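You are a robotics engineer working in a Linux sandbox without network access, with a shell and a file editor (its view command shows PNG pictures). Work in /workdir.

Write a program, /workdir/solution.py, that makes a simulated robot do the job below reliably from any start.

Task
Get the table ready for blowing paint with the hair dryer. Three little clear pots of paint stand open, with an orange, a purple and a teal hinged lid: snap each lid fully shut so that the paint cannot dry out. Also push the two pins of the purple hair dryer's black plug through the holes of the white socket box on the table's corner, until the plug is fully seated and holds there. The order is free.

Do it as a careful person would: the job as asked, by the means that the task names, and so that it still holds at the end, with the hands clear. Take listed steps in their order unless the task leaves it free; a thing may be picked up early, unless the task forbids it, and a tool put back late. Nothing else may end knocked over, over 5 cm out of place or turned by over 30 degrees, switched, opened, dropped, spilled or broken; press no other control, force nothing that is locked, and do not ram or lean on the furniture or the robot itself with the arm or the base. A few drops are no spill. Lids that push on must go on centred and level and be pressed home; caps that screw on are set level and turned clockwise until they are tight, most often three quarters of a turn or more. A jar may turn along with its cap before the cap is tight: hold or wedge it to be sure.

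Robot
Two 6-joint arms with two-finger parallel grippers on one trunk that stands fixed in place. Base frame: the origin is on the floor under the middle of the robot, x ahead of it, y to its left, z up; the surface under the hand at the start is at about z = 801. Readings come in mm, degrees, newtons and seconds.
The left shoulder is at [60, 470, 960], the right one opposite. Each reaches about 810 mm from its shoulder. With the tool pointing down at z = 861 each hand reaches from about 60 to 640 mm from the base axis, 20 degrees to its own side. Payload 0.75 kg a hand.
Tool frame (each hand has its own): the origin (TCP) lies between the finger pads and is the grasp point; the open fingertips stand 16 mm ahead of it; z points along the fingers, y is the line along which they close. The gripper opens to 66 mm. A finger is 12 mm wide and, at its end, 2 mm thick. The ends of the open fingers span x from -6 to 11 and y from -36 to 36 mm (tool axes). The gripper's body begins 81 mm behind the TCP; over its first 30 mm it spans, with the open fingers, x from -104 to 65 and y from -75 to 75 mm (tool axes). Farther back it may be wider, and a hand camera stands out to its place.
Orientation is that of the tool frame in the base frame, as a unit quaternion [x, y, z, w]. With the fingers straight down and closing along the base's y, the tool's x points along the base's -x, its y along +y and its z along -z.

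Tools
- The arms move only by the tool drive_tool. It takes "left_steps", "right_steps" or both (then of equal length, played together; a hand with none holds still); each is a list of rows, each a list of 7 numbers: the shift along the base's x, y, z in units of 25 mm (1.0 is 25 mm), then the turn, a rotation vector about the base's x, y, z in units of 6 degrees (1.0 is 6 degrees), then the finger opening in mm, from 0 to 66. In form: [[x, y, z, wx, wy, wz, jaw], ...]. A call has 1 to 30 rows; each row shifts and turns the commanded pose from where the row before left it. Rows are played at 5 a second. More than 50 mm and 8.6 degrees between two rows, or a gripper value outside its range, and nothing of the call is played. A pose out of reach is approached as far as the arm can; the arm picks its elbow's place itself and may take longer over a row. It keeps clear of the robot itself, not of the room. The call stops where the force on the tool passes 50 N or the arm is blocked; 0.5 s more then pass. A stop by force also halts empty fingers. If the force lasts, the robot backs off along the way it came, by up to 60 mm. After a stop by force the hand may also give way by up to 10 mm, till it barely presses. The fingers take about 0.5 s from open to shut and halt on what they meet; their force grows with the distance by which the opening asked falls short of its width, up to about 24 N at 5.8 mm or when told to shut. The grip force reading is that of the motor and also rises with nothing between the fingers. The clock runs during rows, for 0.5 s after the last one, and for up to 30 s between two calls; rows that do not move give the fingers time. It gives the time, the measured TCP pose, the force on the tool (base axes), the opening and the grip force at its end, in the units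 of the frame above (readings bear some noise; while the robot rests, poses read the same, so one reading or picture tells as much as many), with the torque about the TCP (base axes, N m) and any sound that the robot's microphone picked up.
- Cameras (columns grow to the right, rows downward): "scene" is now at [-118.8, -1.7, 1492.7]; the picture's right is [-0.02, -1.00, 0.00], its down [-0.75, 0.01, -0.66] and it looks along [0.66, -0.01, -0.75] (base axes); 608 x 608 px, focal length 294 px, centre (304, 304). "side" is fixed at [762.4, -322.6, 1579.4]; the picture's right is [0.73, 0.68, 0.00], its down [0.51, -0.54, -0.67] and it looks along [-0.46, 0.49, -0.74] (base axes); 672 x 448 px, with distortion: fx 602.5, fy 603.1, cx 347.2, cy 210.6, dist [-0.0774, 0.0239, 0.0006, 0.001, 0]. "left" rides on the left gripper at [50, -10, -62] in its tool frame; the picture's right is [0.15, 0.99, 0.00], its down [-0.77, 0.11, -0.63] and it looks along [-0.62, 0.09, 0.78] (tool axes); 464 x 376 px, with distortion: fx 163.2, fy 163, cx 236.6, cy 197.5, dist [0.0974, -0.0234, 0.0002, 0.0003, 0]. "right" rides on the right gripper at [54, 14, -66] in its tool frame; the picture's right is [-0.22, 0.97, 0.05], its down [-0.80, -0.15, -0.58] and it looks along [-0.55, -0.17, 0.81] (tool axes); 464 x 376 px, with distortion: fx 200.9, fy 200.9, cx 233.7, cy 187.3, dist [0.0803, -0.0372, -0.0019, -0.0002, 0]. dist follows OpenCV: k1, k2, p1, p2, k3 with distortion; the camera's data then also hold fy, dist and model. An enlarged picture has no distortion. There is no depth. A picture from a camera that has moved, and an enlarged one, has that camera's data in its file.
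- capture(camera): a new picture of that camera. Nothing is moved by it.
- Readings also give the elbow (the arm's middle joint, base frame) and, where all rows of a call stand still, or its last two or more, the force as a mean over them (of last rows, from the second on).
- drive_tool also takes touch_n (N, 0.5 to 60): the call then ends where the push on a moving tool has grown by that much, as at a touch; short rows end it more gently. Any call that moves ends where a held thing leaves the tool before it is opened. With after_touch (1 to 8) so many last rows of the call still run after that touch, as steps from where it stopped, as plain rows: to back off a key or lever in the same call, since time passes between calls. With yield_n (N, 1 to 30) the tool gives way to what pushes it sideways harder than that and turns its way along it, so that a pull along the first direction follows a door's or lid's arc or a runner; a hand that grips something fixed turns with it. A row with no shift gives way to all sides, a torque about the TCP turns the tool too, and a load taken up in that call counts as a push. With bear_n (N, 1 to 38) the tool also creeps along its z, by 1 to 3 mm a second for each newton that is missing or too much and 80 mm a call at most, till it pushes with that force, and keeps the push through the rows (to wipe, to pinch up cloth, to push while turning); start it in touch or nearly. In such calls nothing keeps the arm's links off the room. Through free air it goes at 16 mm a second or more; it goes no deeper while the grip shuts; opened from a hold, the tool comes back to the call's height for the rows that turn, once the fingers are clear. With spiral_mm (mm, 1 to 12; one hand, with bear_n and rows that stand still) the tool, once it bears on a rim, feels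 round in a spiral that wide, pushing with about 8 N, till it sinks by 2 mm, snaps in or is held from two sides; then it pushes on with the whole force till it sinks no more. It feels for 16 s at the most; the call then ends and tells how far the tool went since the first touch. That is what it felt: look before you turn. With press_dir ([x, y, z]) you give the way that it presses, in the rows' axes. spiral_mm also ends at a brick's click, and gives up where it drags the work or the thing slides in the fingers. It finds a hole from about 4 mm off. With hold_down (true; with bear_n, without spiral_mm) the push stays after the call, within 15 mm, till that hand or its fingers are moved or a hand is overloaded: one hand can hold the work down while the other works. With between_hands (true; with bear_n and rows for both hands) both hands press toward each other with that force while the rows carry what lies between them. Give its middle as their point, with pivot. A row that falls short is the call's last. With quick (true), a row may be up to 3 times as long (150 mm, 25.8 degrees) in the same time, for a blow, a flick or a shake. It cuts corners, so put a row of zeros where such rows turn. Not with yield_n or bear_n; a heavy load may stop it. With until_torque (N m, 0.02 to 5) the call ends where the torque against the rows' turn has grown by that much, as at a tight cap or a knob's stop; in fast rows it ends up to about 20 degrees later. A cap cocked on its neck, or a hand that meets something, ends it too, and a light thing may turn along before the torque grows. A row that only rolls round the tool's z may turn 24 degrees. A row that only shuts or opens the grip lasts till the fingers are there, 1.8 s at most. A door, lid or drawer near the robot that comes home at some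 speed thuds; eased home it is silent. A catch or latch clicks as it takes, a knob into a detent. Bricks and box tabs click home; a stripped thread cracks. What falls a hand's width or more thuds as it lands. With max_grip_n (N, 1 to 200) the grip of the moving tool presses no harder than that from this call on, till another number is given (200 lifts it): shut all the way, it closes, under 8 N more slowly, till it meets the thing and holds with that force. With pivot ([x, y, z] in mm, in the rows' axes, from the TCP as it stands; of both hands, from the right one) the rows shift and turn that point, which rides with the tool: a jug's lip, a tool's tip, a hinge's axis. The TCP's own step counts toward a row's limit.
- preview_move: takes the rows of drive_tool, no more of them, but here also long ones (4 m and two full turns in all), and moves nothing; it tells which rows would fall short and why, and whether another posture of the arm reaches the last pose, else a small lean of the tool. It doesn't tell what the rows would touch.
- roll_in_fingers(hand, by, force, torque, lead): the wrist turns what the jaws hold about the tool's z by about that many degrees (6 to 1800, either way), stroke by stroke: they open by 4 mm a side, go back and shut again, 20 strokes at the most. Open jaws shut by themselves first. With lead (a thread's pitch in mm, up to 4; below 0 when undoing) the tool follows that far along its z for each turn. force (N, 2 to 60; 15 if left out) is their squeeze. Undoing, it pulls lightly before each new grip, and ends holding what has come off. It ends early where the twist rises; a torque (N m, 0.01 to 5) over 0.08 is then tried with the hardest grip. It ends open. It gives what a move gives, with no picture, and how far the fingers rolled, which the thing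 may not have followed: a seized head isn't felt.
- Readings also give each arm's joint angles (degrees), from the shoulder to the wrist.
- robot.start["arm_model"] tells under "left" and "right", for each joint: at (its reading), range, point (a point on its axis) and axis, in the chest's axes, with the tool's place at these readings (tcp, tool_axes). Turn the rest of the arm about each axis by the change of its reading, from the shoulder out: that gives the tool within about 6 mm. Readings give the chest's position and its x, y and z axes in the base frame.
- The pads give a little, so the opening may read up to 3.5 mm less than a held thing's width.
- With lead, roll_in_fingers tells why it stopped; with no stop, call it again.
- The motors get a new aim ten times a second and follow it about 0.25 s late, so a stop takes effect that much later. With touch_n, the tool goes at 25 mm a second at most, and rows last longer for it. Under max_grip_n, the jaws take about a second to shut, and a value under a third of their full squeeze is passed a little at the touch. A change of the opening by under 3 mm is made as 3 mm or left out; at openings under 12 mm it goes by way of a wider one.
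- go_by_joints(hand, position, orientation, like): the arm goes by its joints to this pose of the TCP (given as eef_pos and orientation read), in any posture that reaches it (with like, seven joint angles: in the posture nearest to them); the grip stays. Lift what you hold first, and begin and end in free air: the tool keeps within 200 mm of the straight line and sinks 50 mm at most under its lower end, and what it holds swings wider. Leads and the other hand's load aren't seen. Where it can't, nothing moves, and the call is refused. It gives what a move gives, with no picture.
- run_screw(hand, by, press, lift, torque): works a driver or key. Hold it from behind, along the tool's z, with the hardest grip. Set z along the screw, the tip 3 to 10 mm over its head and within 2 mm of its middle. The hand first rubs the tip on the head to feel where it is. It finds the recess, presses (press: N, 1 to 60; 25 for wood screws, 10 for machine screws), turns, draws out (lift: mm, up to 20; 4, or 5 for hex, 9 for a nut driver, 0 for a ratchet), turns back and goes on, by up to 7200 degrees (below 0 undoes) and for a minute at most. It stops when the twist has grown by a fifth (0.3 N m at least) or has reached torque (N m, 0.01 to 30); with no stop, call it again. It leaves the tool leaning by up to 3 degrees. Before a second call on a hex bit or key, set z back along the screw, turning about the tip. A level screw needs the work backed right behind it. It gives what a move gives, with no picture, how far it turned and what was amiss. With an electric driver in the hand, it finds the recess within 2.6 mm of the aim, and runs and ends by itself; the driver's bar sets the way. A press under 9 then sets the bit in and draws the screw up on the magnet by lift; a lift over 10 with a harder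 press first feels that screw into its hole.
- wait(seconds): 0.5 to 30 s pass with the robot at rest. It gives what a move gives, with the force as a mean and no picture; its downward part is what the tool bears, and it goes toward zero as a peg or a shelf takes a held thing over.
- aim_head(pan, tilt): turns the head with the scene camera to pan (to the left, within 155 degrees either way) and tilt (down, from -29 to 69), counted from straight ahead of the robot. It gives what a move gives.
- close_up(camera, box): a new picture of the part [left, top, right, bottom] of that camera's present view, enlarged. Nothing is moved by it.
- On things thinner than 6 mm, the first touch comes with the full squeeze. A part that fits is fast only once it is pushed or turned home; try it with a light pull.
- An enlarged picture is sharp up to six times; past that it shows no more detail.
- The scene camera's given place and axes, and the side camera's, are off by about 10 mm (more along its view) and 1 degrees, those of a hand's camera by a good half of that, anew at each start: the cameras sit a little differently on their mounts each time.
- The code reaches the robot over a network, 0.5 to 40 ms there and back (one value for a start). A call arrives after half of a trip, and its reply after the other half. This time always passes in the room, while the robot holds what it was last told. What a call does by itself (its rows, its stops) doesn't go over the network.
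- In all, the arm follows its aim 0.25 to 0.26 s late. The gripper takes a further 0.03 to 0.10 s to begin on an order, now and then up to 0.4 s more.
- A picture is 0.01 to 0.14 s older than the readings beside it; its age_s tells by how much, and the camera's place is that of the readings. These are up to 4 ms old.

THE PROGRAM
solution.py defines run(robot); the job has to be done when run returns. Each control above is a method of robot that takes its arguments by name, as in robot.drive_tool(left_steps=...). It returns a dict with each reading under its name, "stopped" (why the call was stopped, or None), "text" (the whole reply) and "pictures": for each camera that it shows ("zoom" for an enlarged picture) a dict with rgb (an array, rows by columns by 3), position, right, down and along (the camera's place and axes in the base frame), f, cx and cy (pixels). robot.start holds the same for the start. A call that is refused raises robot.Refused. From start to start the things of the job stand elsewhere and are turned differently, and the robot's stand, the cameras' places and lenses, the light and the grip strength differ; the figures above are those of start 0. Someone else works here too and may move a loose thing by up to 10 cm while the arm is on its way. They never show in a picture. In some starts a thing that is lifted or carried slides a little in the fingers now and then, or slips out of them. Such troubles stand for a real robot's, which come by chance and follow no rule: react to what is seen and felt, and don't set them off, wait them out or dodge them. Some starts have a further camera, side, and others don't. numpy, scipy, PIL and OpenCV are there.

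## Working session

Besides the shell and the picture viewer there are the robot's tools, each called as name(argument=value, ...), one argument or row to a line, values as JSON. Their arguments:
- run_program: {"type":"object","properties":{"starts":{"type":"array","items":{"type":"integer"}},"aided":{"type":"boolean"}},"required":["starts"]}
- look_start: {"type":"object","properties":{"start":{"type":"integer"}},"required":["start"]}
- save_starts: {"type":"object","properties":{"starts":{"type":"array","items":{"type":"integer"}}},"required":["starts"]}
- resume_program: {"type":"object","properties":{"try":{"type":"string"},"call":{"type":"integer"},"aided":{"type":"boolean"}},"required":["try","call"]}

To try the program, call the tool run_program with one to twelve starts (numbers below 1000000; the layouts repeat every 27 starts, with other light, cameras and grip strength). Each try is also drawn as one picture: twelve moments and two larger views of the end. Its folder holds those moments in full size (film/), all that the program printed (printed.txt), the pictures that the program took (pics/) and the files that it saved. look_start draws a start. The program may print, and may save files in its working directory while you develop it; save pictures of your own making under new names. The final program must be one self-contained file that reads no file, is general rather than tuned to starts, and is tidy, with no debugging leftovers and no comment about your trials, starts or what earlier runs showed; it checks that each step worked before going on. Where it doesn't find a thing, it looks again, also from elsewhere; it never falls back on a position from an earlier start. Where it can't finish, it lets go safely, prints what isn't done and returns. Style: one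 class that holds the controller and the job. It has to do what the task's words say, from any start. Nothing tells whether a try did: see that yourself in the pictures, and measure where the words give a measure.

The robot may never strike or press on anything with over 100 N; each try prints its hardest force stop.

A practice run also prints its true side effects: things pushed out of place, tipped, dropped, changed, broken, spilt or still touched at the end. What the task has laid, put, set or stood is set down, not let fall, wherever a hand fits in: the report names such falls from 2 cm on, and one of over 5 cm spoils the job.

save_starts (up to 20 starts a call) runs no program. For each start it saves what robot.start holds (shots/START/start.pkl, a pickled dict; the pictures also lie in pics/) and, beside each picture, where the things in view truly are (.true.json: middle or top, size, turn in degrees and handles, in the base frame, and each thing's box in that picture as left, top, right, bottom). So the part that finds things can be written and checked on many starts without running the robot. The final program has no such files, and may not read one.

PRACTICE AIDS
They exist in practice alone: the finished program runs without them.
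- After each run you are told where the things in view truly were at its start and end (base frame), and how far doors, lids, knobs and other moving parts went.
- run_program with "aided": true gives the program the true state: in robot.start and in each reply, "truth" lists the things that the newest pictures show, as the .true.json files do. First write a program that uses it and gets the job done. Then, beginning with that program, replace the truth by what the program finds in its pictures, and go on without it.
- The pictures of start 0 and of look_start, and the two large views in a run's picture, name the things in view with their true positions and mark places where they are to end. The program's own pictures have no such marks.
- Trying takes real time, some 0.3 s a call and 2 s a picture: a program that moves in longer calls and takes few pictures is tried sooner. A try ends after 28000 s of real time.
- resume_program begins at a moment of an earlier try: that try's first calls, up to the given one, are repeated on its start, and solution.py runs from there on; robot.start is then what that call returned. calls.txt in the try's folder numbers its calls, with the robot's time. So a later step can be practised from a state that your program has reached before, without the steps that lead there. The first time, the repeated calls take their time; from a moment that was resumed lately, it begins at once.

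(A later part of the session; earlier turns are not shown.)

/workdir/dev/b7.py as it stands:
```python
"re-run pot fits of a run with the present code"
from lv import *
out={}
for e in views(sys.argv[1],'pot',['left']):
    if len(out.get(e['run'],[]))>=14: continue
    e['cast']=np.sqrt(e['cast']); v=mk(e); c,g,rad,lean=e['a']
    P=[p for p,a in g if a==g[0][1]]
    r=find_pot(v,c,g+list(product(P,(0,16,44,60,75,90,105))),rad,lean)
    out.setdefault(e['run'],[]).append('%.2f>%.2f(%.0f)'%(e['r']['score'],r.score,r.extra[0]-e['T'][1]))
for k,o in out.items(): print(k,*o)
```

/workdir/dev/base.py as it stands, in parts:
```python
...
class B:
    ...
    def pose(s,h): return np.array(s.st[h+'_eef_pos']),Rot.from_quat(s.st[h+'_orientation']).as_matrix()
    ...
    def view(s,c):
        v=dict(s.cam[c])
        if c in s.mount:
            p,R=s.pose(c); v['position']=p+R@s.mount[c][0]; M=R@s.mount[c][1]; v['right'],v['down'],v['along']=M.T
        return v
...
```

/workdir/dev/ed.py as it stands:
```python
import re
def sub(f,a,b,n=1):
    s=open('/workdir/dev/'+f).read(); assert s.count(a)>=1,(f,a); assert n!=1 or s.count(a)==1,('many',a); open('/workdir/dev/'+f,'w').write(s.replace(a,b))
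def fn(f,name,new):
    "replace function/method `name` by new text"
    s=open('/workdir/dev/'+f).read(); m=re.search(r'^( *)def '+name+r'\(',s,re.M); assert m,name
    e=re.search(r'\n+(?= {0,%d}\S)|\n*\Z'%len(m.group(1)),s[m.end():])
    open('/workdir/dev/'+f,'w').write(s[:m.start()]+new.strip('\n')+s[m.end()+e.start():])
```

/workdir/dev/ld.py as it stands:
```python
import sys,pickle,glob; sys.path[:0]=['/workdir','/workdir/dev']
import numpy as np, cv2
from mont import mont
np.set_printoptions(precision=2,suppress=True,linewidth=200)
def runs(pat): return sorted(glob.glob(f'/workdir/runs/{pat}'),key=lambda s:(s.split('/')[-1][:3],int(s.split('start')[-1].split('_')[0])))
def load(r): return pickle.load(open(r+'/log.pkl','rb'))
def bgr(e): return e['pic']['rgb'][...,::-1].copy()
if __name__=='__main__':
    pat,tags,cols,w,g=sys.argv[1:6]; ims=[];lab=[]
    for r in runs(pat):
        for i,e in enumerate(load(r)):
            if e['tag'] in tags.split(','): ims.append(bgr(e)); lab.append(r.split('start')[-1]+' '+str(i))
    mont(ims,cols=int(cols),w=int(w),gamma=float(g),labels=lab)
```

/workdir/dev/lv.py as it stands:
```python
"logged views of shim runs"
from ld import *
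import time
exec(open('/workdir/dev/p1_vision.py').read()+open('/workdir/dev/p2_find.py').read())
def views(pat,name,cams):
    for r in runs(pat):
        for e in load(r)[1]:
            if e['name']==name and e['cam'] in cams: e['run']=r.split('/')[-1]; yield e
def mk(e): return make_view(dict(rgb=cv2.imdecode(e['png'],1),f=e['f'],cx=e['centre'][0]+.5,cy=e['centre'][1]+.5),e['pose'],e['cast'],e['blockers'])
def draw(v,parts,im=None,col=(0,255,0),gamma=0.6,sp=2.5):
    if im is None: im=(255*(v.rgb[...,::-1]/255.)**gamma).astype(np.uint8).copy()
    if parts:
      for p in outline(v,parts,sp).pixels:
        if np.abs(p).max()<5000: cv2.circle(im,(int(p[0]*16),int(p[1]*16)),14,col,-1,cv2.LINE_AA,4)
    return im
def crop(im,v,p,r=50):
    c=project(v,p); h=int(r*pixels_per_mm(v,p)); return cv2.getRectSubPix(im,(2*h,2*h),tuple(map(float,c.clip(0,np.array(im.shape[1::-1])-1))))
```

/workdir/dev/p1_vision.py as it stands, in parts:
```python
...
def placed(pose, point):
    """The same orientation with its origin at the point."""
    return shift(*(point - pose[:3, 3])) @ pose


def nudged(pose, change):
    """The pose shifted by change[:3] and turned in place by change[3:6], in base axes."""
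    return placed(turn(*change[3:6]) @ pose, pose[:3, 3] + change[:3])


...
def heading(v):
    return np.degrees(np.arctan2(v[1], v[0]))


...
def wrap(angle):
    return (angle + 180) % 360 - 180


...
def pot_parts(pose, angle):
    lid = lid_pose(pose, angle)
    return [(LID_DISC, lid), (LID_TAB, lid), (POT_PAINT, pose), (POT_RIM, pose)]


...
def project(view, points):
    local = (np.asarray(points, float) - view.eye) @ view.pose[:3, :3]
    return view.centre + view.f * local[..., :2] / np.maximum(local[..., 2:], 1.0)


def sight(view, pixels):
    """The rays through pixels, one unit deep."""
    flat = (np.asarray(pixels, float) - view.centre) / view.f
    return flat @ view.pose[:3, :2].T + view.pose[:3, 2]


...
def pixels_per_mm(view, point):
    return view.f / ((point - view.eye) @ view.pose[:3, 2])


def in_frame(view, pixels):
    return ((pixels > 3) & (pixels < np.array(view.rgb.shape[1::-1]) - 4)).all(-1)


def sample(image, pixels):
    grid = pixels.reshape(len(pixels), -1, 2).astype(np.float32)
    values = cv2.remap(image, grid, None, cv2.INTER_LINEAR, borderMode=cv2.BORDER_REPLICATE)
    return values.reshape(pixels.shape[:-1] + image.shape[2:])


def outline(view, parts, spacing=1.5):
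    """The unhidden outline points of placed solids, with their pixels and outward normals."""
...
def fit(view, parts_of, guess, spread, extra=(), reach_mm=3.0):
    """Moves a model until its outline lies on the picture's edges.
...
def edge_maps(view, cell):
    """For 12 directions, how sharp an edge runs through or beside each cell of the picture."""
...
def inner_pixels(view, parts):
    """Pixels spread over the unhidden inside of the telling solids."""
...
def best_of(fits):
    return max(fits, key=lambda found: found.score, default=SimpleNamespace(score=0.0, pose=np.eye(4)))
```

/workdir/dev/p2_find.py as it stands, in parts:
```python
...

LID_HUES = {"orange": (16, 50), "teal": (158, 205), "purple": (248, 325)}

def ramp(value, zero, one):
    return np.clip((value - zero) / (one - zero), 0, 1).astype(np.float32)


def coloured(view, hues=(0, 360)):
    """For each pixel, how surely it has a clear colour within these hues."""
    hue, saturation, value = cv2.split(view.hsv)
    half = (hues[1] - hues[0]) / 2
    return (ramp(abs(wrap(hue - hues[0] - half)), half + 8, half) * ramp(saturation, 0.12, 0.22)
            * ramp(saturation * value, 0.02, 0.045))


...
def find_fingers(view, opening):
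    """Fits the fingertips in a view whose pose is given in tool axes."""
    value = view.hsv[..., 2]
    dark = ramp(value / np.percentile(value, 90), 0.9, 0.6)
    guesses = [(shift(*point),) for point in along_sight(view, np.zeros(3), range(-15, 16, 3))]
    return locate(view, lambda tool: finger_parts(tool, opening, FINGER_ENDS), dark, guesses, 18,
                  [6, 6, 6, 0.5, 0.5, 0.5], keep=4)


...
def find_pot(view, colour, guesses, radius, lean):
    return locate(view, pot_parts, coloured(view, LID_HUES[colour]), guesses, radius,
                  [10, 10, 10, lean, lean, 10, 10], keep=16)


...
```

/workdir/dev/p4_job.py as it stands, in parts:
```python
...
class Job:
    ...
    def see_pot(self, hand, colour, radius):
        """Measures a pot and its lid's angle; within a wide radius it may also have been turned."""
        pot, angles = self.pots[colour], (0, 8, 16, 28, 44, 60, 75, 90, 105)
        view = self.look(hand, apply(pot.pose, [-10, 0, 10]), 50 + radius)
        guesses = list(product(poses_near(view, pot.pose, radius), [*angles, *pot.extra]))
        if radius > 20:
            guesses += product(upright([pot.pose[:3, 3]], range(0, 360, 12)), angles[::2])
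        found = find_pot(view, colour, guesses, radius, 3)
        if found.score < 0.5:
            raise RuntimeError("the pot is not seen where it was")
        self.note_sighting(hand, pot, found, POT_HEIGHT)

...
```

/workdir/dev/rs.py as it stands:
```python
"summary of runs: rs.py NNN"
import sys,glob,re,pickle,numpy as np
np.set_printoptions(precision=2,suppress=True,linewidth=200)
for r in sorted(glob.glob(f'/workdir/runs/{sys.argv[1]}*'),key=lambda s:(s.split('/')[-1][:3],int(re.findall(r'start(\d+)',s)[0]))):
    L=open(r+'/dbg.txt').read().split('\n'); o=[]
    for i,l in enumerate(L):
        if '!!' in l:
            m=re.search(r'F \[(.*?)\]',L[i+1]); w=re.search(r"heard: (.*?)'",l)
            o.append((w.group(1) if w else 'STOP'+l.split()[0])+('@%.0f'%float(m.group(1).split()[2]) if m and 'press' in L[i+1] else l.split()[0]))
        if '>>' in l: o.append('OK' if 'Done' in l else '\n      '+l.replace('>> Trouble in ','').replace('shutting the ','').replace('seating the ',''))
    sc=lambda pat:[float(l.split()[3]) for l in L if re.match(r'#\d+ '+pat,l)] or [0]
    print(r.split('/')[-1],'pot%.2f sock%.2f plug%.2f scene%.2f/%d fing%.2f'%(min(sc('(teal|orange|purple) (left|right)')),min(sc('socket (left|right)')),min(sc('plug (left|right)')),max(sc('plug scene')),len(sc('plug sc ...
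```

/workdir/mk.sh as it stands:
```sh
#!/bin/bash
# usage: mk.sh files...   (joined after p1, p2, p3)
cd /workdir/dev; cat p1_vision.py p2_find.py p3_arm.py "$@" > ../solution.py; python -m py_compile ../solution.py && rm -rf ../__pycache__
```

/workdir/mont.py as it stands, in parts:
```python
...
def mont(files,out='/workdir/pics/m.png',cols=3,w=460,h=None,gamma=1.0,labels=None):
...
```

```bash
cd /workdir/dev && cat > b8.py <<'E'
from lv import *
ims=[];lab=[];n={}
for e in views('012*','pot',['left']):
    n[e['run']]=n.get(e['run'],0)+1
    if (e['run'][-1],n[e['run']]) not in [('1',5),('3',9),('2',13),('6',1),('6',4),('8',7),('8',9),('5',3)]: continue
    e['cast']=np.sqrt(e['cast']); v=mk(e); c,g,rad,lean=e['a']
    P=[p for p,a in g if a==g[0][1]]
    r=find_pot(v,c,g+list(product(P,(0,16,44,60,75,90,105))),rad,lean)
    m=sample(coloured(v,LID_HUES[c]),inner_pixels(v,pot_parts(r.pose,*r.extra))).mean()
    ims.append(draw(v,pot_parts(r.pose,*r.extra))); lab.append('%s %.2f m%.2f'%(e['run'],r.score,m))
mont(ims,cols=4,w=350,labels=lab)
E
python b8.py
```

```text
(no output)
```

View /workdir/pics/m.png

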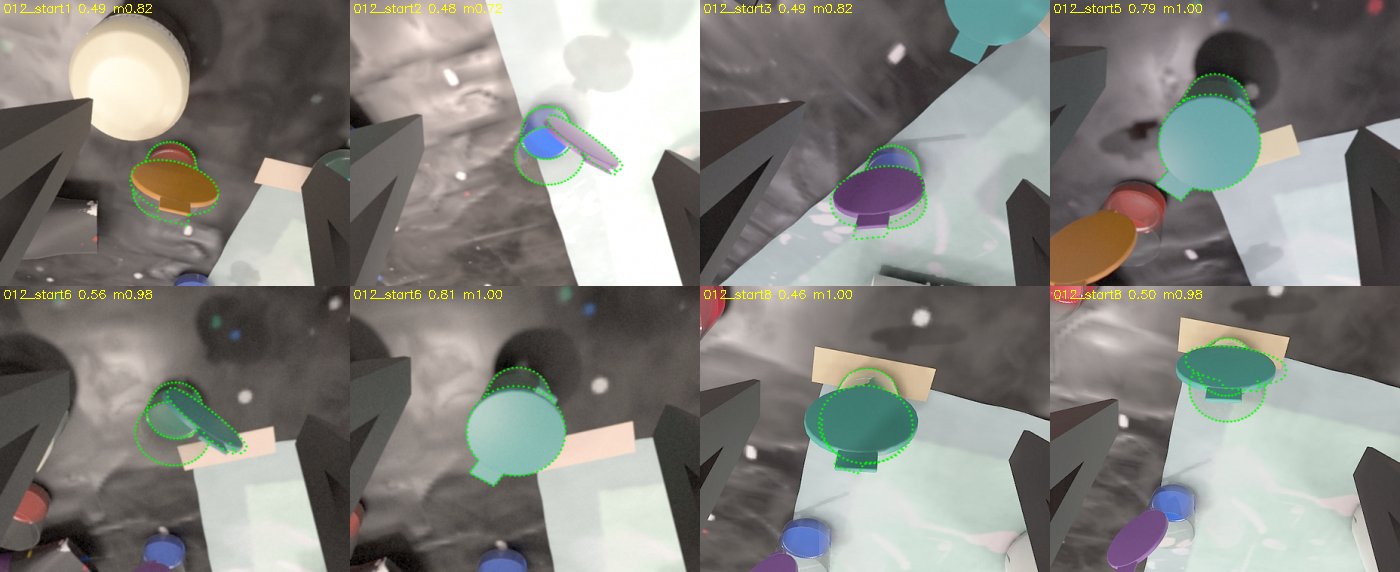

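```bash
cd /workdir/dev && cat > /tmp/e.py <<'E'
import sys; sys.path.insert(0,'/workdir/dev')
from ed import *
f='p1_vision.py'
fn(f,'search','''
def search(view, parts_of, maps, cell, guesses, radius):
    """Slides each guess, a pose and its extra values, across the picture by up to the radius.

    Returns the moved guesses, first those with most edges under their outline and most of the
    right surface inside it.
    """
    span = int(radius * pixels_per_mm(view, guesses[0][0][:3, 3]).clip(0.1, 20) / cell) + 1
    size = 2 * span + 1
    windows = sliding_window_view(np.pad(maps, ((0, 0), (size, size), (size, size))),
                                  (size, size), (1, 2))

    def total(layer, pixels):
        cells = np.round(pixels / cell).astype(int) + size - span
        cells = cells.clip(0, np.array(windows.shape[2:0:-1]) - 1)
        return windows[layer, cells[:, 1], cells[:, 0]].sum(0)

    ranked = []
    for pose, *extra in guesses:
        parts = parts_of(pose, *extra)
        line, inside = outline(view, parts, 3.0), inner_pixels(view, parts)
        if len(line.pixels) < 12 or len(inside) < 5:
            continue
        ways = np.round(heading(line.normals.T) / 15).astype(int) % 12
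        votes = total(ways, line.pixels) / (len(ways) + 8) * total(12, inside) / len(inside)
        row, column = np.unravel_index(votes.argmax(), votes.shape)
        pixel = project(view, pose[:3, 3]) + cell * (np.array([column, row]) - span)
        point = view.eye + sight(view, pixel) * view.f / pixels_per_mm(view, pose[:3, 3])
        ranked.append((votes.max(), (placed(pose, point), *extra)))
    return [guess for _, guess in sorted(ranked, key=lambda entry: -entry[0])]
''')
fn(f,'locate','''
def locate(view, parts_of, surface, guesses, radius, spread):
    """Fits the likeliest guesses, then guesses scattered round the best fits while that helps.

    surface tells for each pixel how well it matches the thing's surface.
    """
    scale = np.median([pixels_per_mm(view, guess[0][:3, 3]) for guess in guesses])
    cell = round(np.clip(1.3 * scale, 2, 12))
    maps = np.concatenate([edge_maps(view, cell), surface[None, ::cell, ::cell]])
    fits, scatter = [], np.random.default_rng(0)
    for _ in range(4):
        before = best_of(fits).score
        for pose, *extra in search(view, parts_of, maps, cell, guesses, radius)[:14]:
            found = fit(view, parts_of, pose, spread, extra)
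            inside = inner_pixels(view, parts_of(found.pose, *found.extra))
            if len(inside) >= 5:
                found.score *= (sample(surface, inside) * in_frame(view, inside)).mean()
                fits.append(found)
        if best_of(fits).score < before + 0.03 or not 0.2 < best_of(fits).score < 0.75:
            break
        guesses = [(nudged(found.pose, change), *(found.extra + change[6:]))
                   for found in sorted(fits, key=lambda found: -found.score)[:6]
                   for change in scatter.normal(0, spread, (25, len(spread))) * 0.7]
        radius = min(radius, 12)
    return best_of(fits)
''')
f='p2_find.py'
sub(f,'LID_HUES = {"orange": (16, 50), "teal": (158, 205), "purple": (248, 325)}','''# The lids' lowest hue, highest hue and least saturation.
LID_HUES = {"orange": (16, 50, 0.3), "teal": (158, 205, 0.22), "purple": (248, 325, 0.15)}''')
fn(f,'coloured','''
def coloured(view, hues=(0, 360, 0.22)):
    """For each pixel, how surely it has a clear colour within these hues."""
    hue, saturation, value = cv2.split(view.hsv)
    low, high, palest = hues
    half = (high - low) / 2
    return (ramp(abs(wrap(hue - low - half)), half + 8, half) * ramp(saturation / palest, 0.55, 1)
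            * ramp(saturation * value, 0.02, 0.045))
''')
sub(f,', keep=4)',')'); sub(f,', keep=16)',')',2)
E
python /tmp/e.py; (time python b7.py '012_start[1-4]') > /tmp/o1 2>&1 & python b7.py '012_start[5-8]' >/tmp/o2; wait; cat /tmp/o1 /tmp/o2
```

```text
012_start1 0.75>0.82(-2) 0.85>0.85(-1) 0.80>0.80(1) 0.80>0.80(1) 0.60>0.79(2) 0.87>0.87(-0) 0.78>0.78(-1) 0.81>0.81(2) 0.85>0.85(-1) 0.76>0.77(0) 0.81>0.81(1) 0.87>0.87(2) 0.83>0.83(2) 0.79>0.67(-0)
012_start2 0.70>0.69(-1) 0.66>0.65(1) 0.80>0.79(3) 0.83>0.83(1) 0.88>0.89(-0) 0.88>0.81(1) 0.76>0.79(-0) 0.81>0.78(1) 0.18>0.72(-0) 0.25>0.63(-0) 0.19>0.72(1) 0.22>0.70(-0) 0.25>0.63(1) 0.29>0.65(0)
012_start3 0.88>0.88(1) 0.85>0.85(2) 0.85>0.85(1) 0.81>0.81(1) 0.75>0.75(1) 0.84>0.84(-0) 0.78>0.78(3) 0.79>0.79(2) 0.82>0.81(-1) 0.83>0.83(1) 0.78>0.78(2) 0.81>0.81(1)
012_start4 0.76>0.76(-1) 0.71>0.71(3) 0.80>0.80(1) 0.82>0.82(1) 0.80>0.80(0) 0.79>0.79(0) 0.78>0.80(-0) 0.79>0.79(-0) 0.71>0.72(-0) 0.65>0.66(0) 0.75>0.75(-1) 0.67>0.74(1)

real	0m34.901s
user	0m34.120s
sys	0m0.339s
012_start5 0.67>0.67(2) 0.64>0.64(2) 0.80>0.79(5) 0.80>0.79(1) 0.82>0.82(-2) 0.86>0.86(-0) 0.82>0.82(2) 0.81>0.80(2) 0.77>0.82(-1) 0.78>0.85(-0) 0.75>0.76(-0) 0.74>0.74(0)
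012_start6 0.63>0.62(1) 0.61>0.61(0) 0.78>0.78(6) 0.80>0.81(5) 0.76>0.76(-0) 0.77>0.77(-0) 0.81>0.81(1) 0.78>0.78(2) 0.74>0.75(-0) 0.74>0.74(2) 0.81>0.82(3) 0.75>0.75(2)
012_start7 0.72>0.76(2) 0.73>0.76(2) 0.85>0.85(1) 0.83>0.83(1) 0.79>0.77(-1) 0.81>0.81(-0) 0.79>0.79(1) 0.74>0.74(-0) 0.75>0.76(0) 0.79>0.80(-0) 0.80>0.80(-0) 0.79>0.79(2) 0.84>0.84(1) 0.81>0.81(1)
012_start8 0.81>0.81(-0) 0.89>0.90(0) 0.23>0.66(-76) 0.30>0.49(-26) 0.51>0.76(0) 0.56>0.78(3) 0.47>0.50(-93) 0.49>0.53(-90) 0.51>0.77(4) 0.56>0.76(-5) 0.46>0.51(-98) 0.52>0.83(1) 0.13>0.12(-91) 0.52>0.51(-81)
```

```bash
cd /workdir/dev && cat > /tmp/e.py <<'E'
import sys; sys.path.insert(0,'/workdir/dev')
from ed import *
sub('p4_job.py','''        if found.score < 0.5:
            raise RuntimeError("the pot is''','''        if found.score < 0.5 or radius <= 20 and norm((found.pose - pot.pose)[:3, 3]) > radius:
            raise RuntimeError("the pot is''')
E
python /tmp/e.py; cd ..; ./mk.sh p4_job.py shim.py
```

```text
(no output)
```

run_program(
  starts=[1,2,3,6,7,8,9,10],
  aided=true,
)

```text
start 1: the program ran to its end; ended at 219 s after 162 calls; force stops 1, the hardest at 52 N; side effects: none; picture: runs/015_start1/film.png
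truly, at the start (base frame, mm): orange pot lid middle [461.0, 102.0, 869.0], turned to 100.0 degrees (shut 0.0, open 130.0); purple pot lid middle [620.0, 180.0, 870.0], turned to 90.0 degrees (shut 0.0, open 130.0); teal pot lid middle [439.0, 236.0, 870.0], turned to 89.9 degrees (shut 0.0, open 130.0); hair dryer plug middle [446.0, -298.0, 822.0], turned 130.0 degrees; table socket middle [372.0, -262.0, 834.0], turned 87.0 degrees; bottle cap middle [437.0, 358.0, 949.0], turned 75.0 degrees; timer dial middle [420.0, 66.0, 848.0], turned to 0.0 degrees (shut 0.0, open 355.0); kitchen timer middle [420.0, 66.0, 817.0], turned 92.0 degrees; red paint bottle middle [437.0, 358.0, 877.0], turned 75.0 degrees; bottle cap middle [425.0, 510.0, 949.0], turned 82.0 degrees; hair dryer middle [641.0, -46.0, 824.0], turned 95.0 degrees; teal-lidded pot middle [466.0, 228.0, 820.0], turned 74.0 degrees; orange-lidded pot middle [494.0, 102.0, 820.0], turned 90.0 degrees; yellow paint bottle middle [425.0, 510.0, 877.0], turned 82.0 degrees; hair dryer switch middle [663.0, -98.0, 849.0], slid to -0.0 (shut 0.0, open 16.0); hair dryer cord middle [612.0, -234.0, 805.0]
truly, at the end (base frame, mm): orange pot lid middle [496.0, 101.0, 842.0], turned to -0.0 degrees (shut 0.0, open 130.0); purple pot lid middle [634.0, 160.0, 842.0], turned to -0.0 degrees (shut 0.0, open 130.0); teal pot lid middle [467.0, 229.0, 842.0], turned to -0.0 degrees (shut 0.0, open 130.0); hair dryer plug middle [372.0, -262.0, 848.0], turned 87.0 degrees; table socket middle [372.0, -262.0, 834.0], turned 87.0 degrees; bottle cap middle [425.0, 510.0, 949.0], turned 82.0 degrees; bottle cap middle [437.0, 358.0, 949.0], turned 75.0 degrees; bottle cap middle [475.0, 609.0, 949.0], turned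 106.0 degrees; bottle cap middle [406.0, 660.0, 949.0], turned 66.0 degrees; yellow paint bottle middle [425.0, 510.0, 877.0], turned 82.0 degrees; red paint bottle middle [437.0, 358.0, 877.0], turned 75.0 degrees; blue paint bottle middle [475.0, 609.0, 877.0], turned 106.0 degrees; bottle cap middle [467.0, 731.0, 949.0], turned 83.0 degrees; green paint bottle middle [406.0, 660.0, 877.0], turned 66.0 degrees; black paint bottle middle [467.0, 731.0, 877.0], turned 83.0 degrees; bottle cap middle [415.0, 847.0, 949.0], turned 168.0 degrees
truly, parts that move: orange pot lid turns from 0 (shut) to 130 (open) degrees: 100 at the start, -0 to 100 on the way, -0 at the end; purple pot lid turns from 0 (shut) to 130 (open) degrees: 90 at the start, -0 to 90 on the way, -0 at the end; teal pot lid turns from 0 (shut) to 130 (open) degrees: 89.9 at the start, -0 to 89.9 on the way, -0 at the end; timer dial turns from 0 (shut) to 355 (open) degrees: 0 at the start, 0 to 0 on the way, 0 at the end; hair dryer switch slides from 0 (shut) to 16 (open) mm: -0 at the start, -0 to -0 on the way, -0 at the end

start 2: the program ran to its end; ended at 216 s after 152 calls; force stops 0; side effects: none; picture: runs/015_start2/film.png
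truly, at the start (base frame, mm): orange pot lid middle [476.0, 16.0, 875.0], turned to 91.6 degrees (shut 0.0, open 130.0); purple pot lid middle [605.0, 241.0, 875.0], turned to 100.0 degrees (shut 0.0, open 130.0); teal pot lid middle [458.0, 169.0, 875.0], turned to 91.8 degrees (shut 0.0, open 130.0); hair dryer plug middle [388.0, -146.0, 827.0], turned -148.0 degrees; table socket middle [380.0, -230.0, 839.0], turned 87.0 degrees; timer dial middle [405.0, 44.0, 853.0], turned to 0.0 degrees (shut 0.0, open 355.0); kitchen timer middle [405.0, 44.0, 823.0], turned 156.0 degrees; orange-lidded pot middle [499.0, 34.0, 826.0], turned 127.0 degrees; hair dryer middle [647.0, -13.0, 829.0], turned 95.0 degrees; teal-lidded pot middle [472.0, 143.0, 826.0], turned 28.0 degrees; bottle cap middle [462.0, 456.0, 954.0], turned 126.0 degrees; hair dryer cord middle [603.0, -163.0, 811.0]; bottle cap middle [400.0, 509.0, 954.0], turned 122.0 degrees; hair dryer switch middle [670.0, -65.0, 854.0], slid to -0.0 (shut 0.0, open 16.0); red paint bottle middle [462.0, 456.0, 882.0], turned 126.0 degrees; yellow paint bottle middle [400.0, 509.0, 882.0], turned 122.0 degrees
truly, at the end (base frame, mm): orange pot lid middle [500.0, 35.0, 847.0], turned to -0.0 degrees (shut 0.0, open 130.0); purple pot lid middle [626.0, 215.0, 847.0], turned to -0.0 degrees (shut 0.0, open 130.0); teal pot lid middle [472.0, 141.0, 847.0], turned to -0.0 degrees (shut 0.0, open 130.0); hair dryer plug middle [380.0, -230.0, 853.0], turned 87.0 degrees; table socket middle [380.0, -230.0, 839.0], turned 87.0 degrees; bottle cap middle [400.0, 509.0, 954.0], turned 122.0 degrees; bottle cap middle [462.0, 456.0, 954.0], turned 126.0 degrees; bottle cap middle [442.0, 607.0, 954.0],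 turned 62.0 degrees; bottle cap middle [437.0, 691.0, 954.0], turned 50.0 degrees; yellow paint bottle middle [400.0, 509.0, 882.0], turned 122.0 degrees; red paint bottle middle [462.0, 456.0, 882.0], turned 126.0 degrees; blue paint bottle middle [442.0, 607.0, 882.0], turned 62.0 degrees; green paint bottle middle [437.0, 691.0, 882.0], turned 50.0 degrees; bottle cap middle [510.0, 801.0, 954.0], turned 90.0 degrees; black paint bottle middle [510.0, 801.0, 882.0], turned 90.0 degrees; bottle cap middle [485.0, 884.0, 954.0], turned 135.0 degrees
truly, parts that move: orange pot lid turns from 0 (shut) to 130 (open) degrees: 91.6 at the start, -0 to 91.6 on the way, -0 at the end; purple pot lid turns from 0 (shut) to 130 (open) degrees: 100 at the start, -0 to 100 on the way, -0 at the end; teal pot lid turns from 0 (shut) to 130 (open) degrees: 91.8 at the start, -0 to 91.8 on the way, -0 at the end; timer dial turns from 0 (shut) to 355 (open) degrees: 0 at the start, 0 to 0 on the way, 0 at the end; hair dryer switch slides from 0 (shut) to 16 (open) mm: -0 at the start, -0 to -0 on the way, -0 at the end

start 3: the program ran to its end; ended at 223 s after 160 calls; force stops 0; side effects: none; picture: runs/015_start3/film.png
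truly, at the start (base frame, mm): orange pot lid middle [412.0, 159.0, 868.0], turned to 103.9 degrees (shut 0.0, open 130.0); purple pot lid middle [553.0, 302.0, 868.0], turned to 96.1 degrees (shut 0.0, open 130.0); teal pot lid middle [421.0, 247.0, 868.0], turned to 100.0 degrees (shut 0.0, open 130.0); hair dryer plug middle [564.0, -90.0, 820.0], turned -84.0 degrees; table socket middle [394.0, -156.0, 833.0], turned 96.0 degrees; bottle cap middle [308.0, 499.0, 947.0], turned 144.0 degrees; timer dial middle [400.0, 105.0, 847.0], turned to 0.0 degrees (shut 0.0, open 355.0); kitchen timer middle [400.0, 105.0, 816.0], turned 120.0 degrees; red paint bottle middle [308.0, 499.0, 875.0], turned 144.0 degrees; orange-lidded pot middle [433.0, 187.0, 819.0], turned 143.0 degrees; teal-lidded pot middle [450.0, 263.0, 819.0], turned 118.0 degrees; bottle cap middle [309.0, 634.0, 947.0], turned 111.0 degrees; purple-lidded pot middle [570.0, 329.0, 819.0], turned 148.0 degrees; hair dryer middle [623.0, 102.0, 823.0], turned 104.0 degrees; yellow paint bottle middle [309.0, 634.0, 875.0], turned 111.0 degrees; bottle cap middle [390.0, 724.0, 947.0], turned 105.0 degrees
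truly, at the end (base frame, mm): orange pot lid middle [434.0, 188.0, 841.0], turned to -0.0 degrees (shut 0.0, open 130.0); purple pot lid middle [571.0, 330.0, 841.0], turned to -0.0 degrees (shut 0.0, open 130.0); teal pot lid middle [452.0, 263.0, 841.0], turned to -0.0 degrees (shut 0.0, open 130.0); hair dryer plug middle [394.0, -156.0, 847.0], turned 97.0 degrees; table socket middle [394.0, -156.0, 833.0], turned 96.0 degrees; bottle cap middle [308.0, 499.0, 947.0], turned 144.0 degrees; bottle cap middle [309.0, 634.0, 947.0], turned 111.0 degrees; red paint bottle middle [308.0, 499.0, 875.0], turned 144.0 degrees; bottle cap middle [390.0, 724.0, 947.0], turned 105.0 degrees; bottle cap middle [297.0, 731.0, 947.0], turned 108.0 degrees; yellow paint bottle middle [309.0, 634.0, 875.0], turned 111.0 degrees; blue paint bottle middle [390.0, 724.0, 875.0], turned 105.0 degrees; green paint bottle middle [297.0, 731.0, 875.0], turned 108.0 degrees; bottle cap middle [277.0, 827.0, 947.0], turned 137.0 degrees; purple-lidded pot middle [570.0, 328.0, 819.0], turned 148.0 degrees; teal-lidded pot middle [450.0, 262.0, 819.0], turned 118.0 degrees
truly, parts that move: orange pot lid turns from 0 (shut) to 130 (open) degrees: 103.9 at the start, -0 to 103.9 on the way, -0 at the end; purple pot lid turns from 0 (shut) to 130 (open) degrees: 96.1 at the start, -0 to 96.1 on the way, -0 at the end; teal pot lid turns from 0 (shut) to 130 (open) degrees: 100 at the start, -0 to 100 on the way, -0 at the end; timer dial turns from 0 (shut) to 355 (open) degrees: 0 at the start, 0 to 0 on the way, 0 at the end; hair dryer switch slides from 0 (shut) to 16 (open) mm: -0 at the start, -0 to -0 on the way, -0 at the end

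start 6: the program ran to its end; ended at 225 s after 159 calls; force stops 0; side effects: none; picture: runs/015_start6/film.png
truly, at the start (base frame, mm): orange pot lid middle [411.0, 127.0, 873.0], turned to 100.0 degrees (shut 0.0, open 130.0); purple pot lid middle [493.0, 235.0, 874.0], turned to 94.2 degrees (shut 0.0, open 130.0); teal pot lid middle [348.0, 297.0, 873.0], turned to 100.0 degrees (shut 0.0, open 130.0); hair dryer plug middle [425.0, -89.0, 826.0], turned -49.0 degrees; table socket middle [353.0, -169.0, 838.0], turned 93.0 degrees; bottle cap middle [341.0, 437.0, 953.0], turned 128.0 degrees; timer dial middle [356.0, 165.0, 852.0], turned to 0.0 degrees (shut 0.0, open 355.0); kitchen timer middle [356.0, 165.0, 822.0], turned 68.0 degrees; orange-lidded pot middle [444.0, 129.0, 824.0], turned 93.0 degrees; teal-lidded pot middle [373.0, 274.0, 824.0], turned 48.0 degrees; red paint bottle middle [341.0, 437.0, 881.0], turned 128.0 degrees; hair dryer middle [598.0, 73.0, 828.0], turned 101.0 degrees; purple-lidded pot middle [522.0, 240.0, 824.0], turned 100.0 degrees; bottle cap middle [335.0, 574.0, 953.0], turned 85.0 degrees; hair dryer cord middle [557.0, -111.0, 809.0]; hair dryer switch middle [626.0, 24.0, 853.0], slid to -0.0 (shut 0.0, open 16.0)
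truly, at the end (base frame, mm): orange pot lid middle [445.0, 129.0, 846.0], turned to -0.0 degrees (shut 0.0, open 130.0); purple pot lid middle [523.0, 240.0, 846.0], turned to -0.0 degrees (shut 0.0, open 130.0); teal pot lid middle [373.0, 274.0, 846.0], turned to -0.0 degrees (shut 0.0, open 130.0); hair dryer plug middle [353.0, -169.0, 852.0], turned 93.0 degrees; table socket middle [353.0, -169.0, 838.0], turned 93.0 degrees; bottle cap middle [335.0, 574.0, 953.0], turned 85.0 degrees; bottle cap middle [341.0, 437.0, 953.0], turned 128.0 degrees; bottle cap middle [342.0, 661.0, 953.0], turned 77.0 degrees; yellow paint bottle middle [335.0, 574.0, 881.0], turned 85.0 degrees; red paint bottle middle [341.0, 437.0, 881.0], turned 128.0 degrees; blue paint bottle middle [342.0, 661.0, 881.0], turned 77.0 degrees; bottle cap middle [327.0, 763.0, 953.0], turned 104.0 degrees; green paint bottle middle [327.0, 763.0, 881.0], turned 104.0 degrees; teal-lidded pot middle [372.0, 275.0, 824.0], turned 48.0 degrees; bottle cap middle [378.0, 869.0, 953.0], turned 107.0 degrees; wet canvas middle [679.0, 581.0, 822.0], turned 101.0 degrees
truly, parts that move: orange pot lid turns from 0 (shut) to 130 (open) degrees: 100 at the start, -0 to 100 on the way, -0 at the end; purple pot lid turns from 0 (shut) to 130 (open) degrees: 94.2 at the start, -0 to 94.2 on the way, -0 at the end; teal pot lid turns from 0 (shut) to 130 (open) degrees: 100 at the start, -0 to 100 on the way, -0 at the end; timer dial turns from 0 (shut) to 355 (open) degrees: 0 at the start, 0 to 0 on the way, 0 at the end; hair dryer switch slides from 0 (shut) to 16 (open) mm: -0 at the start, -0 to -0 on the way, -0 at the end

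start 7: the program ran to its end; ended at 248 s after 181 calls; force stops 2, the hardest at 50 N; side effects: none; picture: runs/015_start7/film.png
truly, at the start (base frame, mm): orange pot lid middle [477.0, 133.0, 877.0], turned to 100.0 degrees (shut 0.0, open 130.0); purple pot lid middle [578.0, 163.0, 876.0], turned to 108.6 degrees (shut 0.0, open 130.0); teal pot lid middle [450.0, 192.0, 877.0], turned to 100.0 degrees (shut 0.0, open 130.0); hair dryer plug middle [455.0, -187.0, 829.0], turned -123.0 degrees; table socket middle [350.0, -244.0, 842.0], turned 89.0 degrees; timer dial middle [357.0, 24.0, 856.0], turned to 0.0 degrees (shut 0.0, open 355.0); bottle cap middle [422.0, 398.0, 956.0], turned 139.0 degrees; kitchen timer middle [357.0, 24.0, 825.0], turned 58.0 degrees; teal-lidded pot middle [479.0, 208.0, 828.0], turned 120.0 degrees; red paint bottle middle [422.0, 398.0, 884.0], turned 139.0 degrees; hair dryer middle [609.0, -17.0, 831.0], turned 97.0 degrees; orange-lidded pot middle [500.0, 110.0, 828.0], turned 46.0 degrees; hair dryer cord middle [544.0, -178.0, 812.0]; hair dryer switch middle [633.0, -68.0, 856.0], slid to -0.0 (shut 0.0, open 16.0); purple-lidded pot middle [612.0, 176.0, 828.0], turned 112.0 degrees; bottle cap middle [355.0, 552.0, 956.0], turned 128.0 degrees
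truly, at the end (base frame, mm): orange pot lid middle [497.0, 120.0, 850.0], turned to -0.0 degrees (shut 0.0, open 130.0); purple pot lid middle [608.0, 177.0, 850.0], turned to -0.0 degrees (shut 0.0, open 130.0); teal pot lid middle [480.0, 210.0, 850.0], turned to -0.0 degrees (shut 0.0, open 130.0); hair dryer plug middle [350.0, -244.0, 857.0], turned 89.0 degrees; table socket middle [350.0, -244.0, 842.0], turned 89.0 degrees; bottle cap middle [355.0, 552.0, 956.0], turned 128.0 degrees; bottle cap middle [422.0, 398.0, 956.0], turned 139.0 degrees; bottle cap middle [427.0, 598.0, 956.0], turned 97.0 degrees; bottle cap middle [349.0, 640.0, 956.0], turned 67.0 degrees; yellow paint bottle middle [355.0, 552.0, 884.0], turned 128.0 degrees; red paint bottle middle [422.0, 398.0, 884.0], turned 139.0 degrees; blue paint bottle middle [427.0, 598.0, 884.0], turned 97.0 degrees; green paint bottle middle [349.0, 640.0, 884.0], turned 67.0 degrees; bottle cap middle [428.0, 773.0, 956.0], turned 97.0 degrees; black paint bottle middle [428.0, 773.0, 884.0], turned 97.0 degrees; teal-lidded pot middle [479.0, 209.0, 828.0], turned 119.0 degrees
truly, parts that move: orange pot lid turns from 0 (shut) to 130 (open) degrees: 100 at the start, -0 to 100 on the way, -0 at the end; purple pot lid turns from 0 (shut) to 130 (open) degrees: 108.6 at the start, -0 to 108.6 on the way, -0 at the end; teal pot lid turns from 0 (shut) to 130 (open) degrees: 100 at the start, -0 to 100 on the way, -0 at the end; timer dial turns from 0 (shut) to 355 (open) degrees: 0 at the start, 0 to 0 on the way, 0 at the end; hair dryer switch slides from 0 (shut) to 16 (open) mm: -0 at the start, -0 to -0 on the way, -0 at the end

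start 8: the program ran to its end; ended at 223 s after 157 calls; force stops 0; side effects: none; picture: runs/015_start8/film.png
truly, at the start (base frame, mm): orange pot lid middle [424.0, 85.0, 859.0], turned to 104.7 degrees (shut 0.0, open 130.0); purple pot lid middle [620.0, 146.0, 860.0], turned to 93.0 degrees (shut 0.0, open 130.0); teal pot lid middle [419.0, 170.0, 858.0], turned to 108.7 degrees (shut 0.0, open 130.0); hair dryer plug middle [457.0, -142.0, 812.0], turned 135.0 degrees; table socket middle [387.0, -284.0, 825.0], turned 88.0 degrees; bottle cap middle [419.0, 337.0, 939.0], turned 30.0 degrees; bottle cap middle [414.0, 420.0, 939.0], turned 128.0 degrees; red paint bottle middle [419.0, 337.0, 867.0], turned 30.0 degrees; timer dial middle [416.0, 0.0, 838.0], turned to 0.0 degrees (shut 0.0, open 355.0); kitchen timer middle [416.0, 0.0, 808.0], turned 75.0 degrees; teal-lidded pot middle [454.0, 181.0, 811.0], turned 108.0 degrees; yellow paint bottle middle [414.0, 420.0, 867.0], turned 128.0 degrees; pouring medium pump middle [597.0, 393.0, 990.0], slid to -0.0 (shut 0.0, open 18.0); orange-lidded pot middle [459.0, 78.0, 811.0], turned 79.0 degrees; hair dryer middle [651.0, -62.0, 814.0], turned 96.0 degrees; bottle cap middle [490.0, 519.0, 939.0], turned 80.0 degrees
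truly, at the end (base frame, mm): orange pot lid middle [459.0, 78.0, 833.0], turned to -0.0 degrees (shut 0.0, open 130.0); purple pot lid middle [645.0, 165.0, 833.0], turned to -0.0 degrees (shut 0.0, open 130.0); teal pot lid middle [455.0, 182.0, 833.0], turned to -0.0 degrees (shut 0.0, open 130.0); hair dryer plug middle [457.0, -142.0, 812.0], turned 135.0 degrees; table socket middle [387.0, -284.0, 825.0], turned 88.0 degrees; bottle cap middle [490.0, 519.0, 939.0], turned 80.0 degrees; bottle cap middle [414.0, 420.0, 939.0], turned 128.0 degrees; bottle cap middle [414.0, 673.0, 939.0], turned 39.0 degrees; bottle cap middle [419.0, 337.0, 939.0], turned 30.0 degrees; pouring medium pump middle [597.0, 393.0, 990.0], slid to -0.0 (shut 0.0, open 18.0); bottle cap middle [489.0, 707.0, 939.0], turned 138.0 degrees; blue paint bottle middle [490.0, 519.0, 867.0], turned 80.0 degrees; yellow paint bottle middle [414.0, 420.0, 867.0], turned 128.0 degrees; green paint bottle middle [414.0, 673.0, 867.0], turned 39.0 degrees; red paint bottle middle [419.0, 337.0, 867.0], turned 30.0 degrees; black paint bottle middle [489.0, 707.0, 867.0], turned 138.0 degrees
truly, parts that move: orange pot lid turns from 0 (shut) to 130 (open) degrees: 104.7 at the start, -0 to 104.7 on the way, -0 at the end; purple pot lid turns from 0 (shut) to 130 (open) degrees: 93 at the start, 0 to 93 on the way, -0 at the end; teal pot lid turns from 0 (shut) to 130 (open) degrees: 108.7 at the start, -0 to 108.7 on the way, -0 at the end; timer dial turns from 0 (shut) to 355 (open) degrees: 0 at the start, 0 to 0 on the way, 0 at the end; pouring medium pump slides from 0 (shut) to 18 (open) mm: -0 at the start, -0 to -0 on the way, -0 at the end; hair dryer switch slides from 0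 (shut) to 16 (open) mm: -0 at the start, -0 to -0 on the way, -0 at the end
NOT DONE: seating the plug.

start 9: the program ran to its end; ended at 202 s after 142 calls; force stops 0; side effects: none; picture: runs/015_start9/film.png
truly, at the start (base frame, mm): orange pot lid middle [494.0, 55.0, 878.0], turned to 91.0 degrees (shut 0.0, open 130.0); purple pot lid middle [597.0, 134.0, 878.0], turned to 100.0 degrees (shut 0.0, open 130.0); teal pot lid middle [374.0, 169.0, 877.0], turned to 106.1 degrees (shut 0.0, open 130.0); hair dryer plug middle [400.0, -177.0, 830.0], turned 49.0 degrees; table socket middle [349.0, -297.0, 843.0], turned 87.0 degrees; timer dial middle [390.0, 47.0, 856.0], turned to 0.0 degrees (shut 0.0, open 355.0); bottle cap middle [424.0, 354.0, 957.0], turned 62.0 degrees; teal-lidded pot middle [402.0, 146.0, 829.0], turned 50.0 degrees; kitchen timer middle [390.0, 47.0, 826.0], turned 135.0 degrees; bottle cap middle [375.0, 419.0, 957.0], turned 153.0 degrees; red paint bottle middle [424.0, 354.0, 885.0], turned 62.0 degrees; hair dryer middle [618.0, -82.0, 832.0], turned 95.0 degrees; yellow paint bottle middle [375.0, 419.0, 885.0], turned 153.0 degrees; orange-lidded pot middle [517.0, 72.0, 829.0], turned 128.0 degrees; hair dryer switch middle [640.0, -134.0, 857.0], slid to -0.0 (shut 0.0, open 16.0); hair dryer cord middle [588.0, -241.0, 815.0]
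truly, at the end (base frame, mm): orange pot lid middle [517.0, 73.0, 851.0], turned to -0.0 degrees (shut 0.0, open 130.0); purple pot lid middle [627.0, 126.0, 851.0], turned to -0.0 degrees (shut 0.0, open 130.0); teal pot lid middle [403.0, 145.0, 851.0], turned to -0.0 degrees (shut 0.0, open 130.0); hair dryer plug middle [349.0, -297.0, 857.0], turned 87.0 degrees; table socket middle [349.0, -297.0, 843.0], turned 87.0 degrees; bottle cap middle [380.0, 582.0, 957.0], turned 32.0 degrees; bottle cap middle [486.0, 544.0, 957.0], turned 93.0 degrees; bottle cap middle [375.0, 419.0, 957.0], turned 153.0 degrees; bottle cap middle [424.0, 354.0, 957.0], turned 62.0 degrees; bottle cap middle [448.0, 714.0, 957.0], turned 130.0 degrees; green paint bottle middle [380.0, 582.0, 885.0], turned 32.0 degrees; blue paint bottle middle [486.0, 544.0, 885.0], turned 93.0 degrees; yellow paint bottle middle [375.0, 419.0, 885.0], turned 153.0 degrees; red paint bottle middle [424.0, 354.0, 885.0], turned 62.0 degrees; black paint bottle middle [448.0, 714.0, 885.0], turned 130.0 degrees; hair dryer cord middle [559.0, -273.0, 818.0]
truly, parts that move: orange pot lid turns from 0 (shut) to 130 (open) degrees: 91 at the start, -0 to 91 on the way, -0 at the end; purple pot lid turns from 0 (shut) to 130 (open) degrees: 100 at the start, -0 to 100 on the way, -0 at the end; teal pot lid turns from 0 (shut) to 130 (open) degrees: 106.1 at the start, -0 to 106.1 on the way, -0 at the end; timer dial turns from 0 (shut) to 355 (open) degrees: 0 at the start, 0 to 0 on the way, 0 at the end; hair dryer switch slides from 0 (shut) to 16 (open) mm: -0 at the start, -0 to -0 on the way, -0 at the end

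start 10: the program ran to its end; ended at 208 s after 148 calls; force stops 0; side effects: none; picture: runs/015_start10/film.png
truly, at the start (base frame, mm): orange pot lid middle [415.0, 257.0, 869.0], turned to 92.3 degrees (shut 0.0, open 130.0); purple pot lid middle [498.0, 323.0, 868.0], turned to 107.6 degrees (shut 0.0, open 130.0); teal pot lid middle [331.0, 325.0, 868.0], turned to 105.5 degrees (shut 0.0, open 130.0); hair dryer plug middle [310.0, 31.0, 821.0], turned 74.0 degrees; table socket middle [371.0, -153.0, 834.0], turned 96.0 degrees; bottle cap middle [346.0, 547.0, 948.0], turned 53.0 degrees; teal-lidded pot middle [360.0, 304.0, 820.0], turned 53.0 degrees; timer dial middle [366.0, 169.0, 847.0], turned to 0.0 degrees (shut 0.0, open 355.0); kitchen timer middle [366.0, 169.0, 817.0], turned 86.0 degrees; red paint bottle middle [346.0, 547.0, 876.0], turned 53.0 degrees; orange-lidded pot middle [435.0, 235.0, 820.0], turned 42.0 degrees; bottle cap middle [273.0, 628.0, 948.0], turned 128.0 degrees; hair dryer middle [600.0, 105.0, 823.0], turned 104.0 degrees; purple-lidded pot middle [534.0, 329.0, 820.0], turned 100.0 degrees; bottle cap middle [342.0, 665.0, 948.0], turned 83.0 degrees; yellow paint bottle middle [273.0, 628.0, 876.0], turned 128.0 degrees
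truly, at the end (base frame, mm): orange pot lid middle [435.0, 235.0, 842.0], turned to -0.0 degrees (shut 0.0, open 130.0); purple pot lid middle [536.0, 330.0, 842.0], turned to -0.0 degrees (shut 0.0, open 130.0); teal pot lid middle [360.0, 304.0, 842.0], turned to -0.0 degrees (shut 0.0, open 130.0); hair dryer plug middle [371.0, -153.0, 847.0], turned 96.0 degrees; table socket middle [371.0, -153.0, 834.0], turned 96.0 degrees; bottle cap middle [346.0, 547.0, 948.0], turned 53.0 degrees; bottle cap middle [342.0, 665.0, 948.0], turned 83.0 degrees; bottle cap middle [273.0, 628.0, 948.0], turned 128.0 degrees; red paint bottle middle [346.0, 547.0, 876.0], turned 53.0 degrees; blue paint bottle middle [342.0, 665.0, 876.0], turned 83.0 degrees; yellow paint bottle middle [273.0, 628.0, 876.0], turned 128.0 degrees; bottle cap middle [282.0, 783.0, 948.0], turned 79.0 degrees; teal-lidded pot middle [358.0, 305.0, 820.0], turned 53.0 degrees; purple-lidded pot middle [535.0, 330.0, 820.0], turned 100.0 degrees; green paint bottle middle [282.0, 783.0, 876.0], turned 79.0 degrees; wet canvas middle [668.0, 618.0, 817.0], turned 49.0 degrees
truly, parts that move: orange pot lid turns from 0 (shut) to 130 (open) degrees: 92.3 at the start, -0 to 92.3 on the way, -0 at the end; purple pot lid turns from 0 (shut) to 130 (open) degrees: 107.6 at the start, -0 to 107.6 on the way, -0 at the end; teal pot lid turns from 0 (shut) to 130 (open) degrees: 105.5 at the start, -0 to 105.5 on the way, -0 at the end; timer dial turns from 0 (shut) to 355 (open) degrees: 0 at the start, 0 to 0 on the way, 0 at the end; hair dryer switch slides from 0 (shut) to 16 (open) mm: -0 at the start, -0 to -0 on the way, -0 at the end
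```

```bash
cd /workdir && python dev/rs.py 015
```

```text
015_start1 pot0.74 sock0.68 plug0.73 scene0.64/3 fing0.68 ins [9.5, 16.9, 18.4, 21.9, 21.8] click@39 OK click@32 OK click#95 OK snap#142 OK
015_start2 pot0.64 sock0.65 plug0.71 scene0.77/1 fing0.63 ins [8.7, 19.6, 20.4, 21.9, 22.0] click@15 OK click@15 OK click@13 OK snap@28 OK
015_start3 pot0.76 sock0.69 plug0.67 scene0.55/1 fing0.66 ins [8.8, 13.1, 14.6, 18.8, 19.2] click@47 OK click@32 OK click@34 OK snap@31 OK
015_start6 pot0.58 sock0.59 plug0.78 scene0.76/1 fing0.66 ins [8.8, 16.0, 20.7, 21.2, 21.3] click@23 OK click@38 OK click@36 OK snap#137 OK
015_start7 pot0.75 sock0.57 plug0.66 scene0.71/1 fing0.68 ins [9.4, 16.4, 18.1, 19.7, 19.4] click@39 OK click@40 OK STOP#103#103 STOP#119#119 click#120 OK snap@20 OK
015_start8 pot0.77 sock0.08 plug0.00 scene0.00/1 fing0.68 ins [] click@19 OK click@22 OK click@10 OK 
      #97 plug: the socket is not seen where it was. 
      #108 plug: the socket is not seen where it was. 
      #117 plug: the socket is not seen where it was. 
      #126 plug: the socket is not seen where it was. 
      #134 plug: the socket is not seen where it was. 
      #142 plug: the socket is not seen where it was. 
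      #151 plug: the socket is not seen where it was. 
      #157 >> NOT DONE: plug.
015_start9 pot0.75 sock0.63 plug0.72 scene0.61/1 fing0.67 ins [7.8, 15.7, 16.4, 17.3, 17.6] click@34 OK click@22 OK click@25 OK snap@23 OK
015_start10 pot0.65 sock0.47 plug0.75 scene0.76/4 fing0.74 ins [9.0, 15.7, 16.9, 18.7, 18.4] click@16 OK click@17 OK click@40 OK snap@26 OK
```

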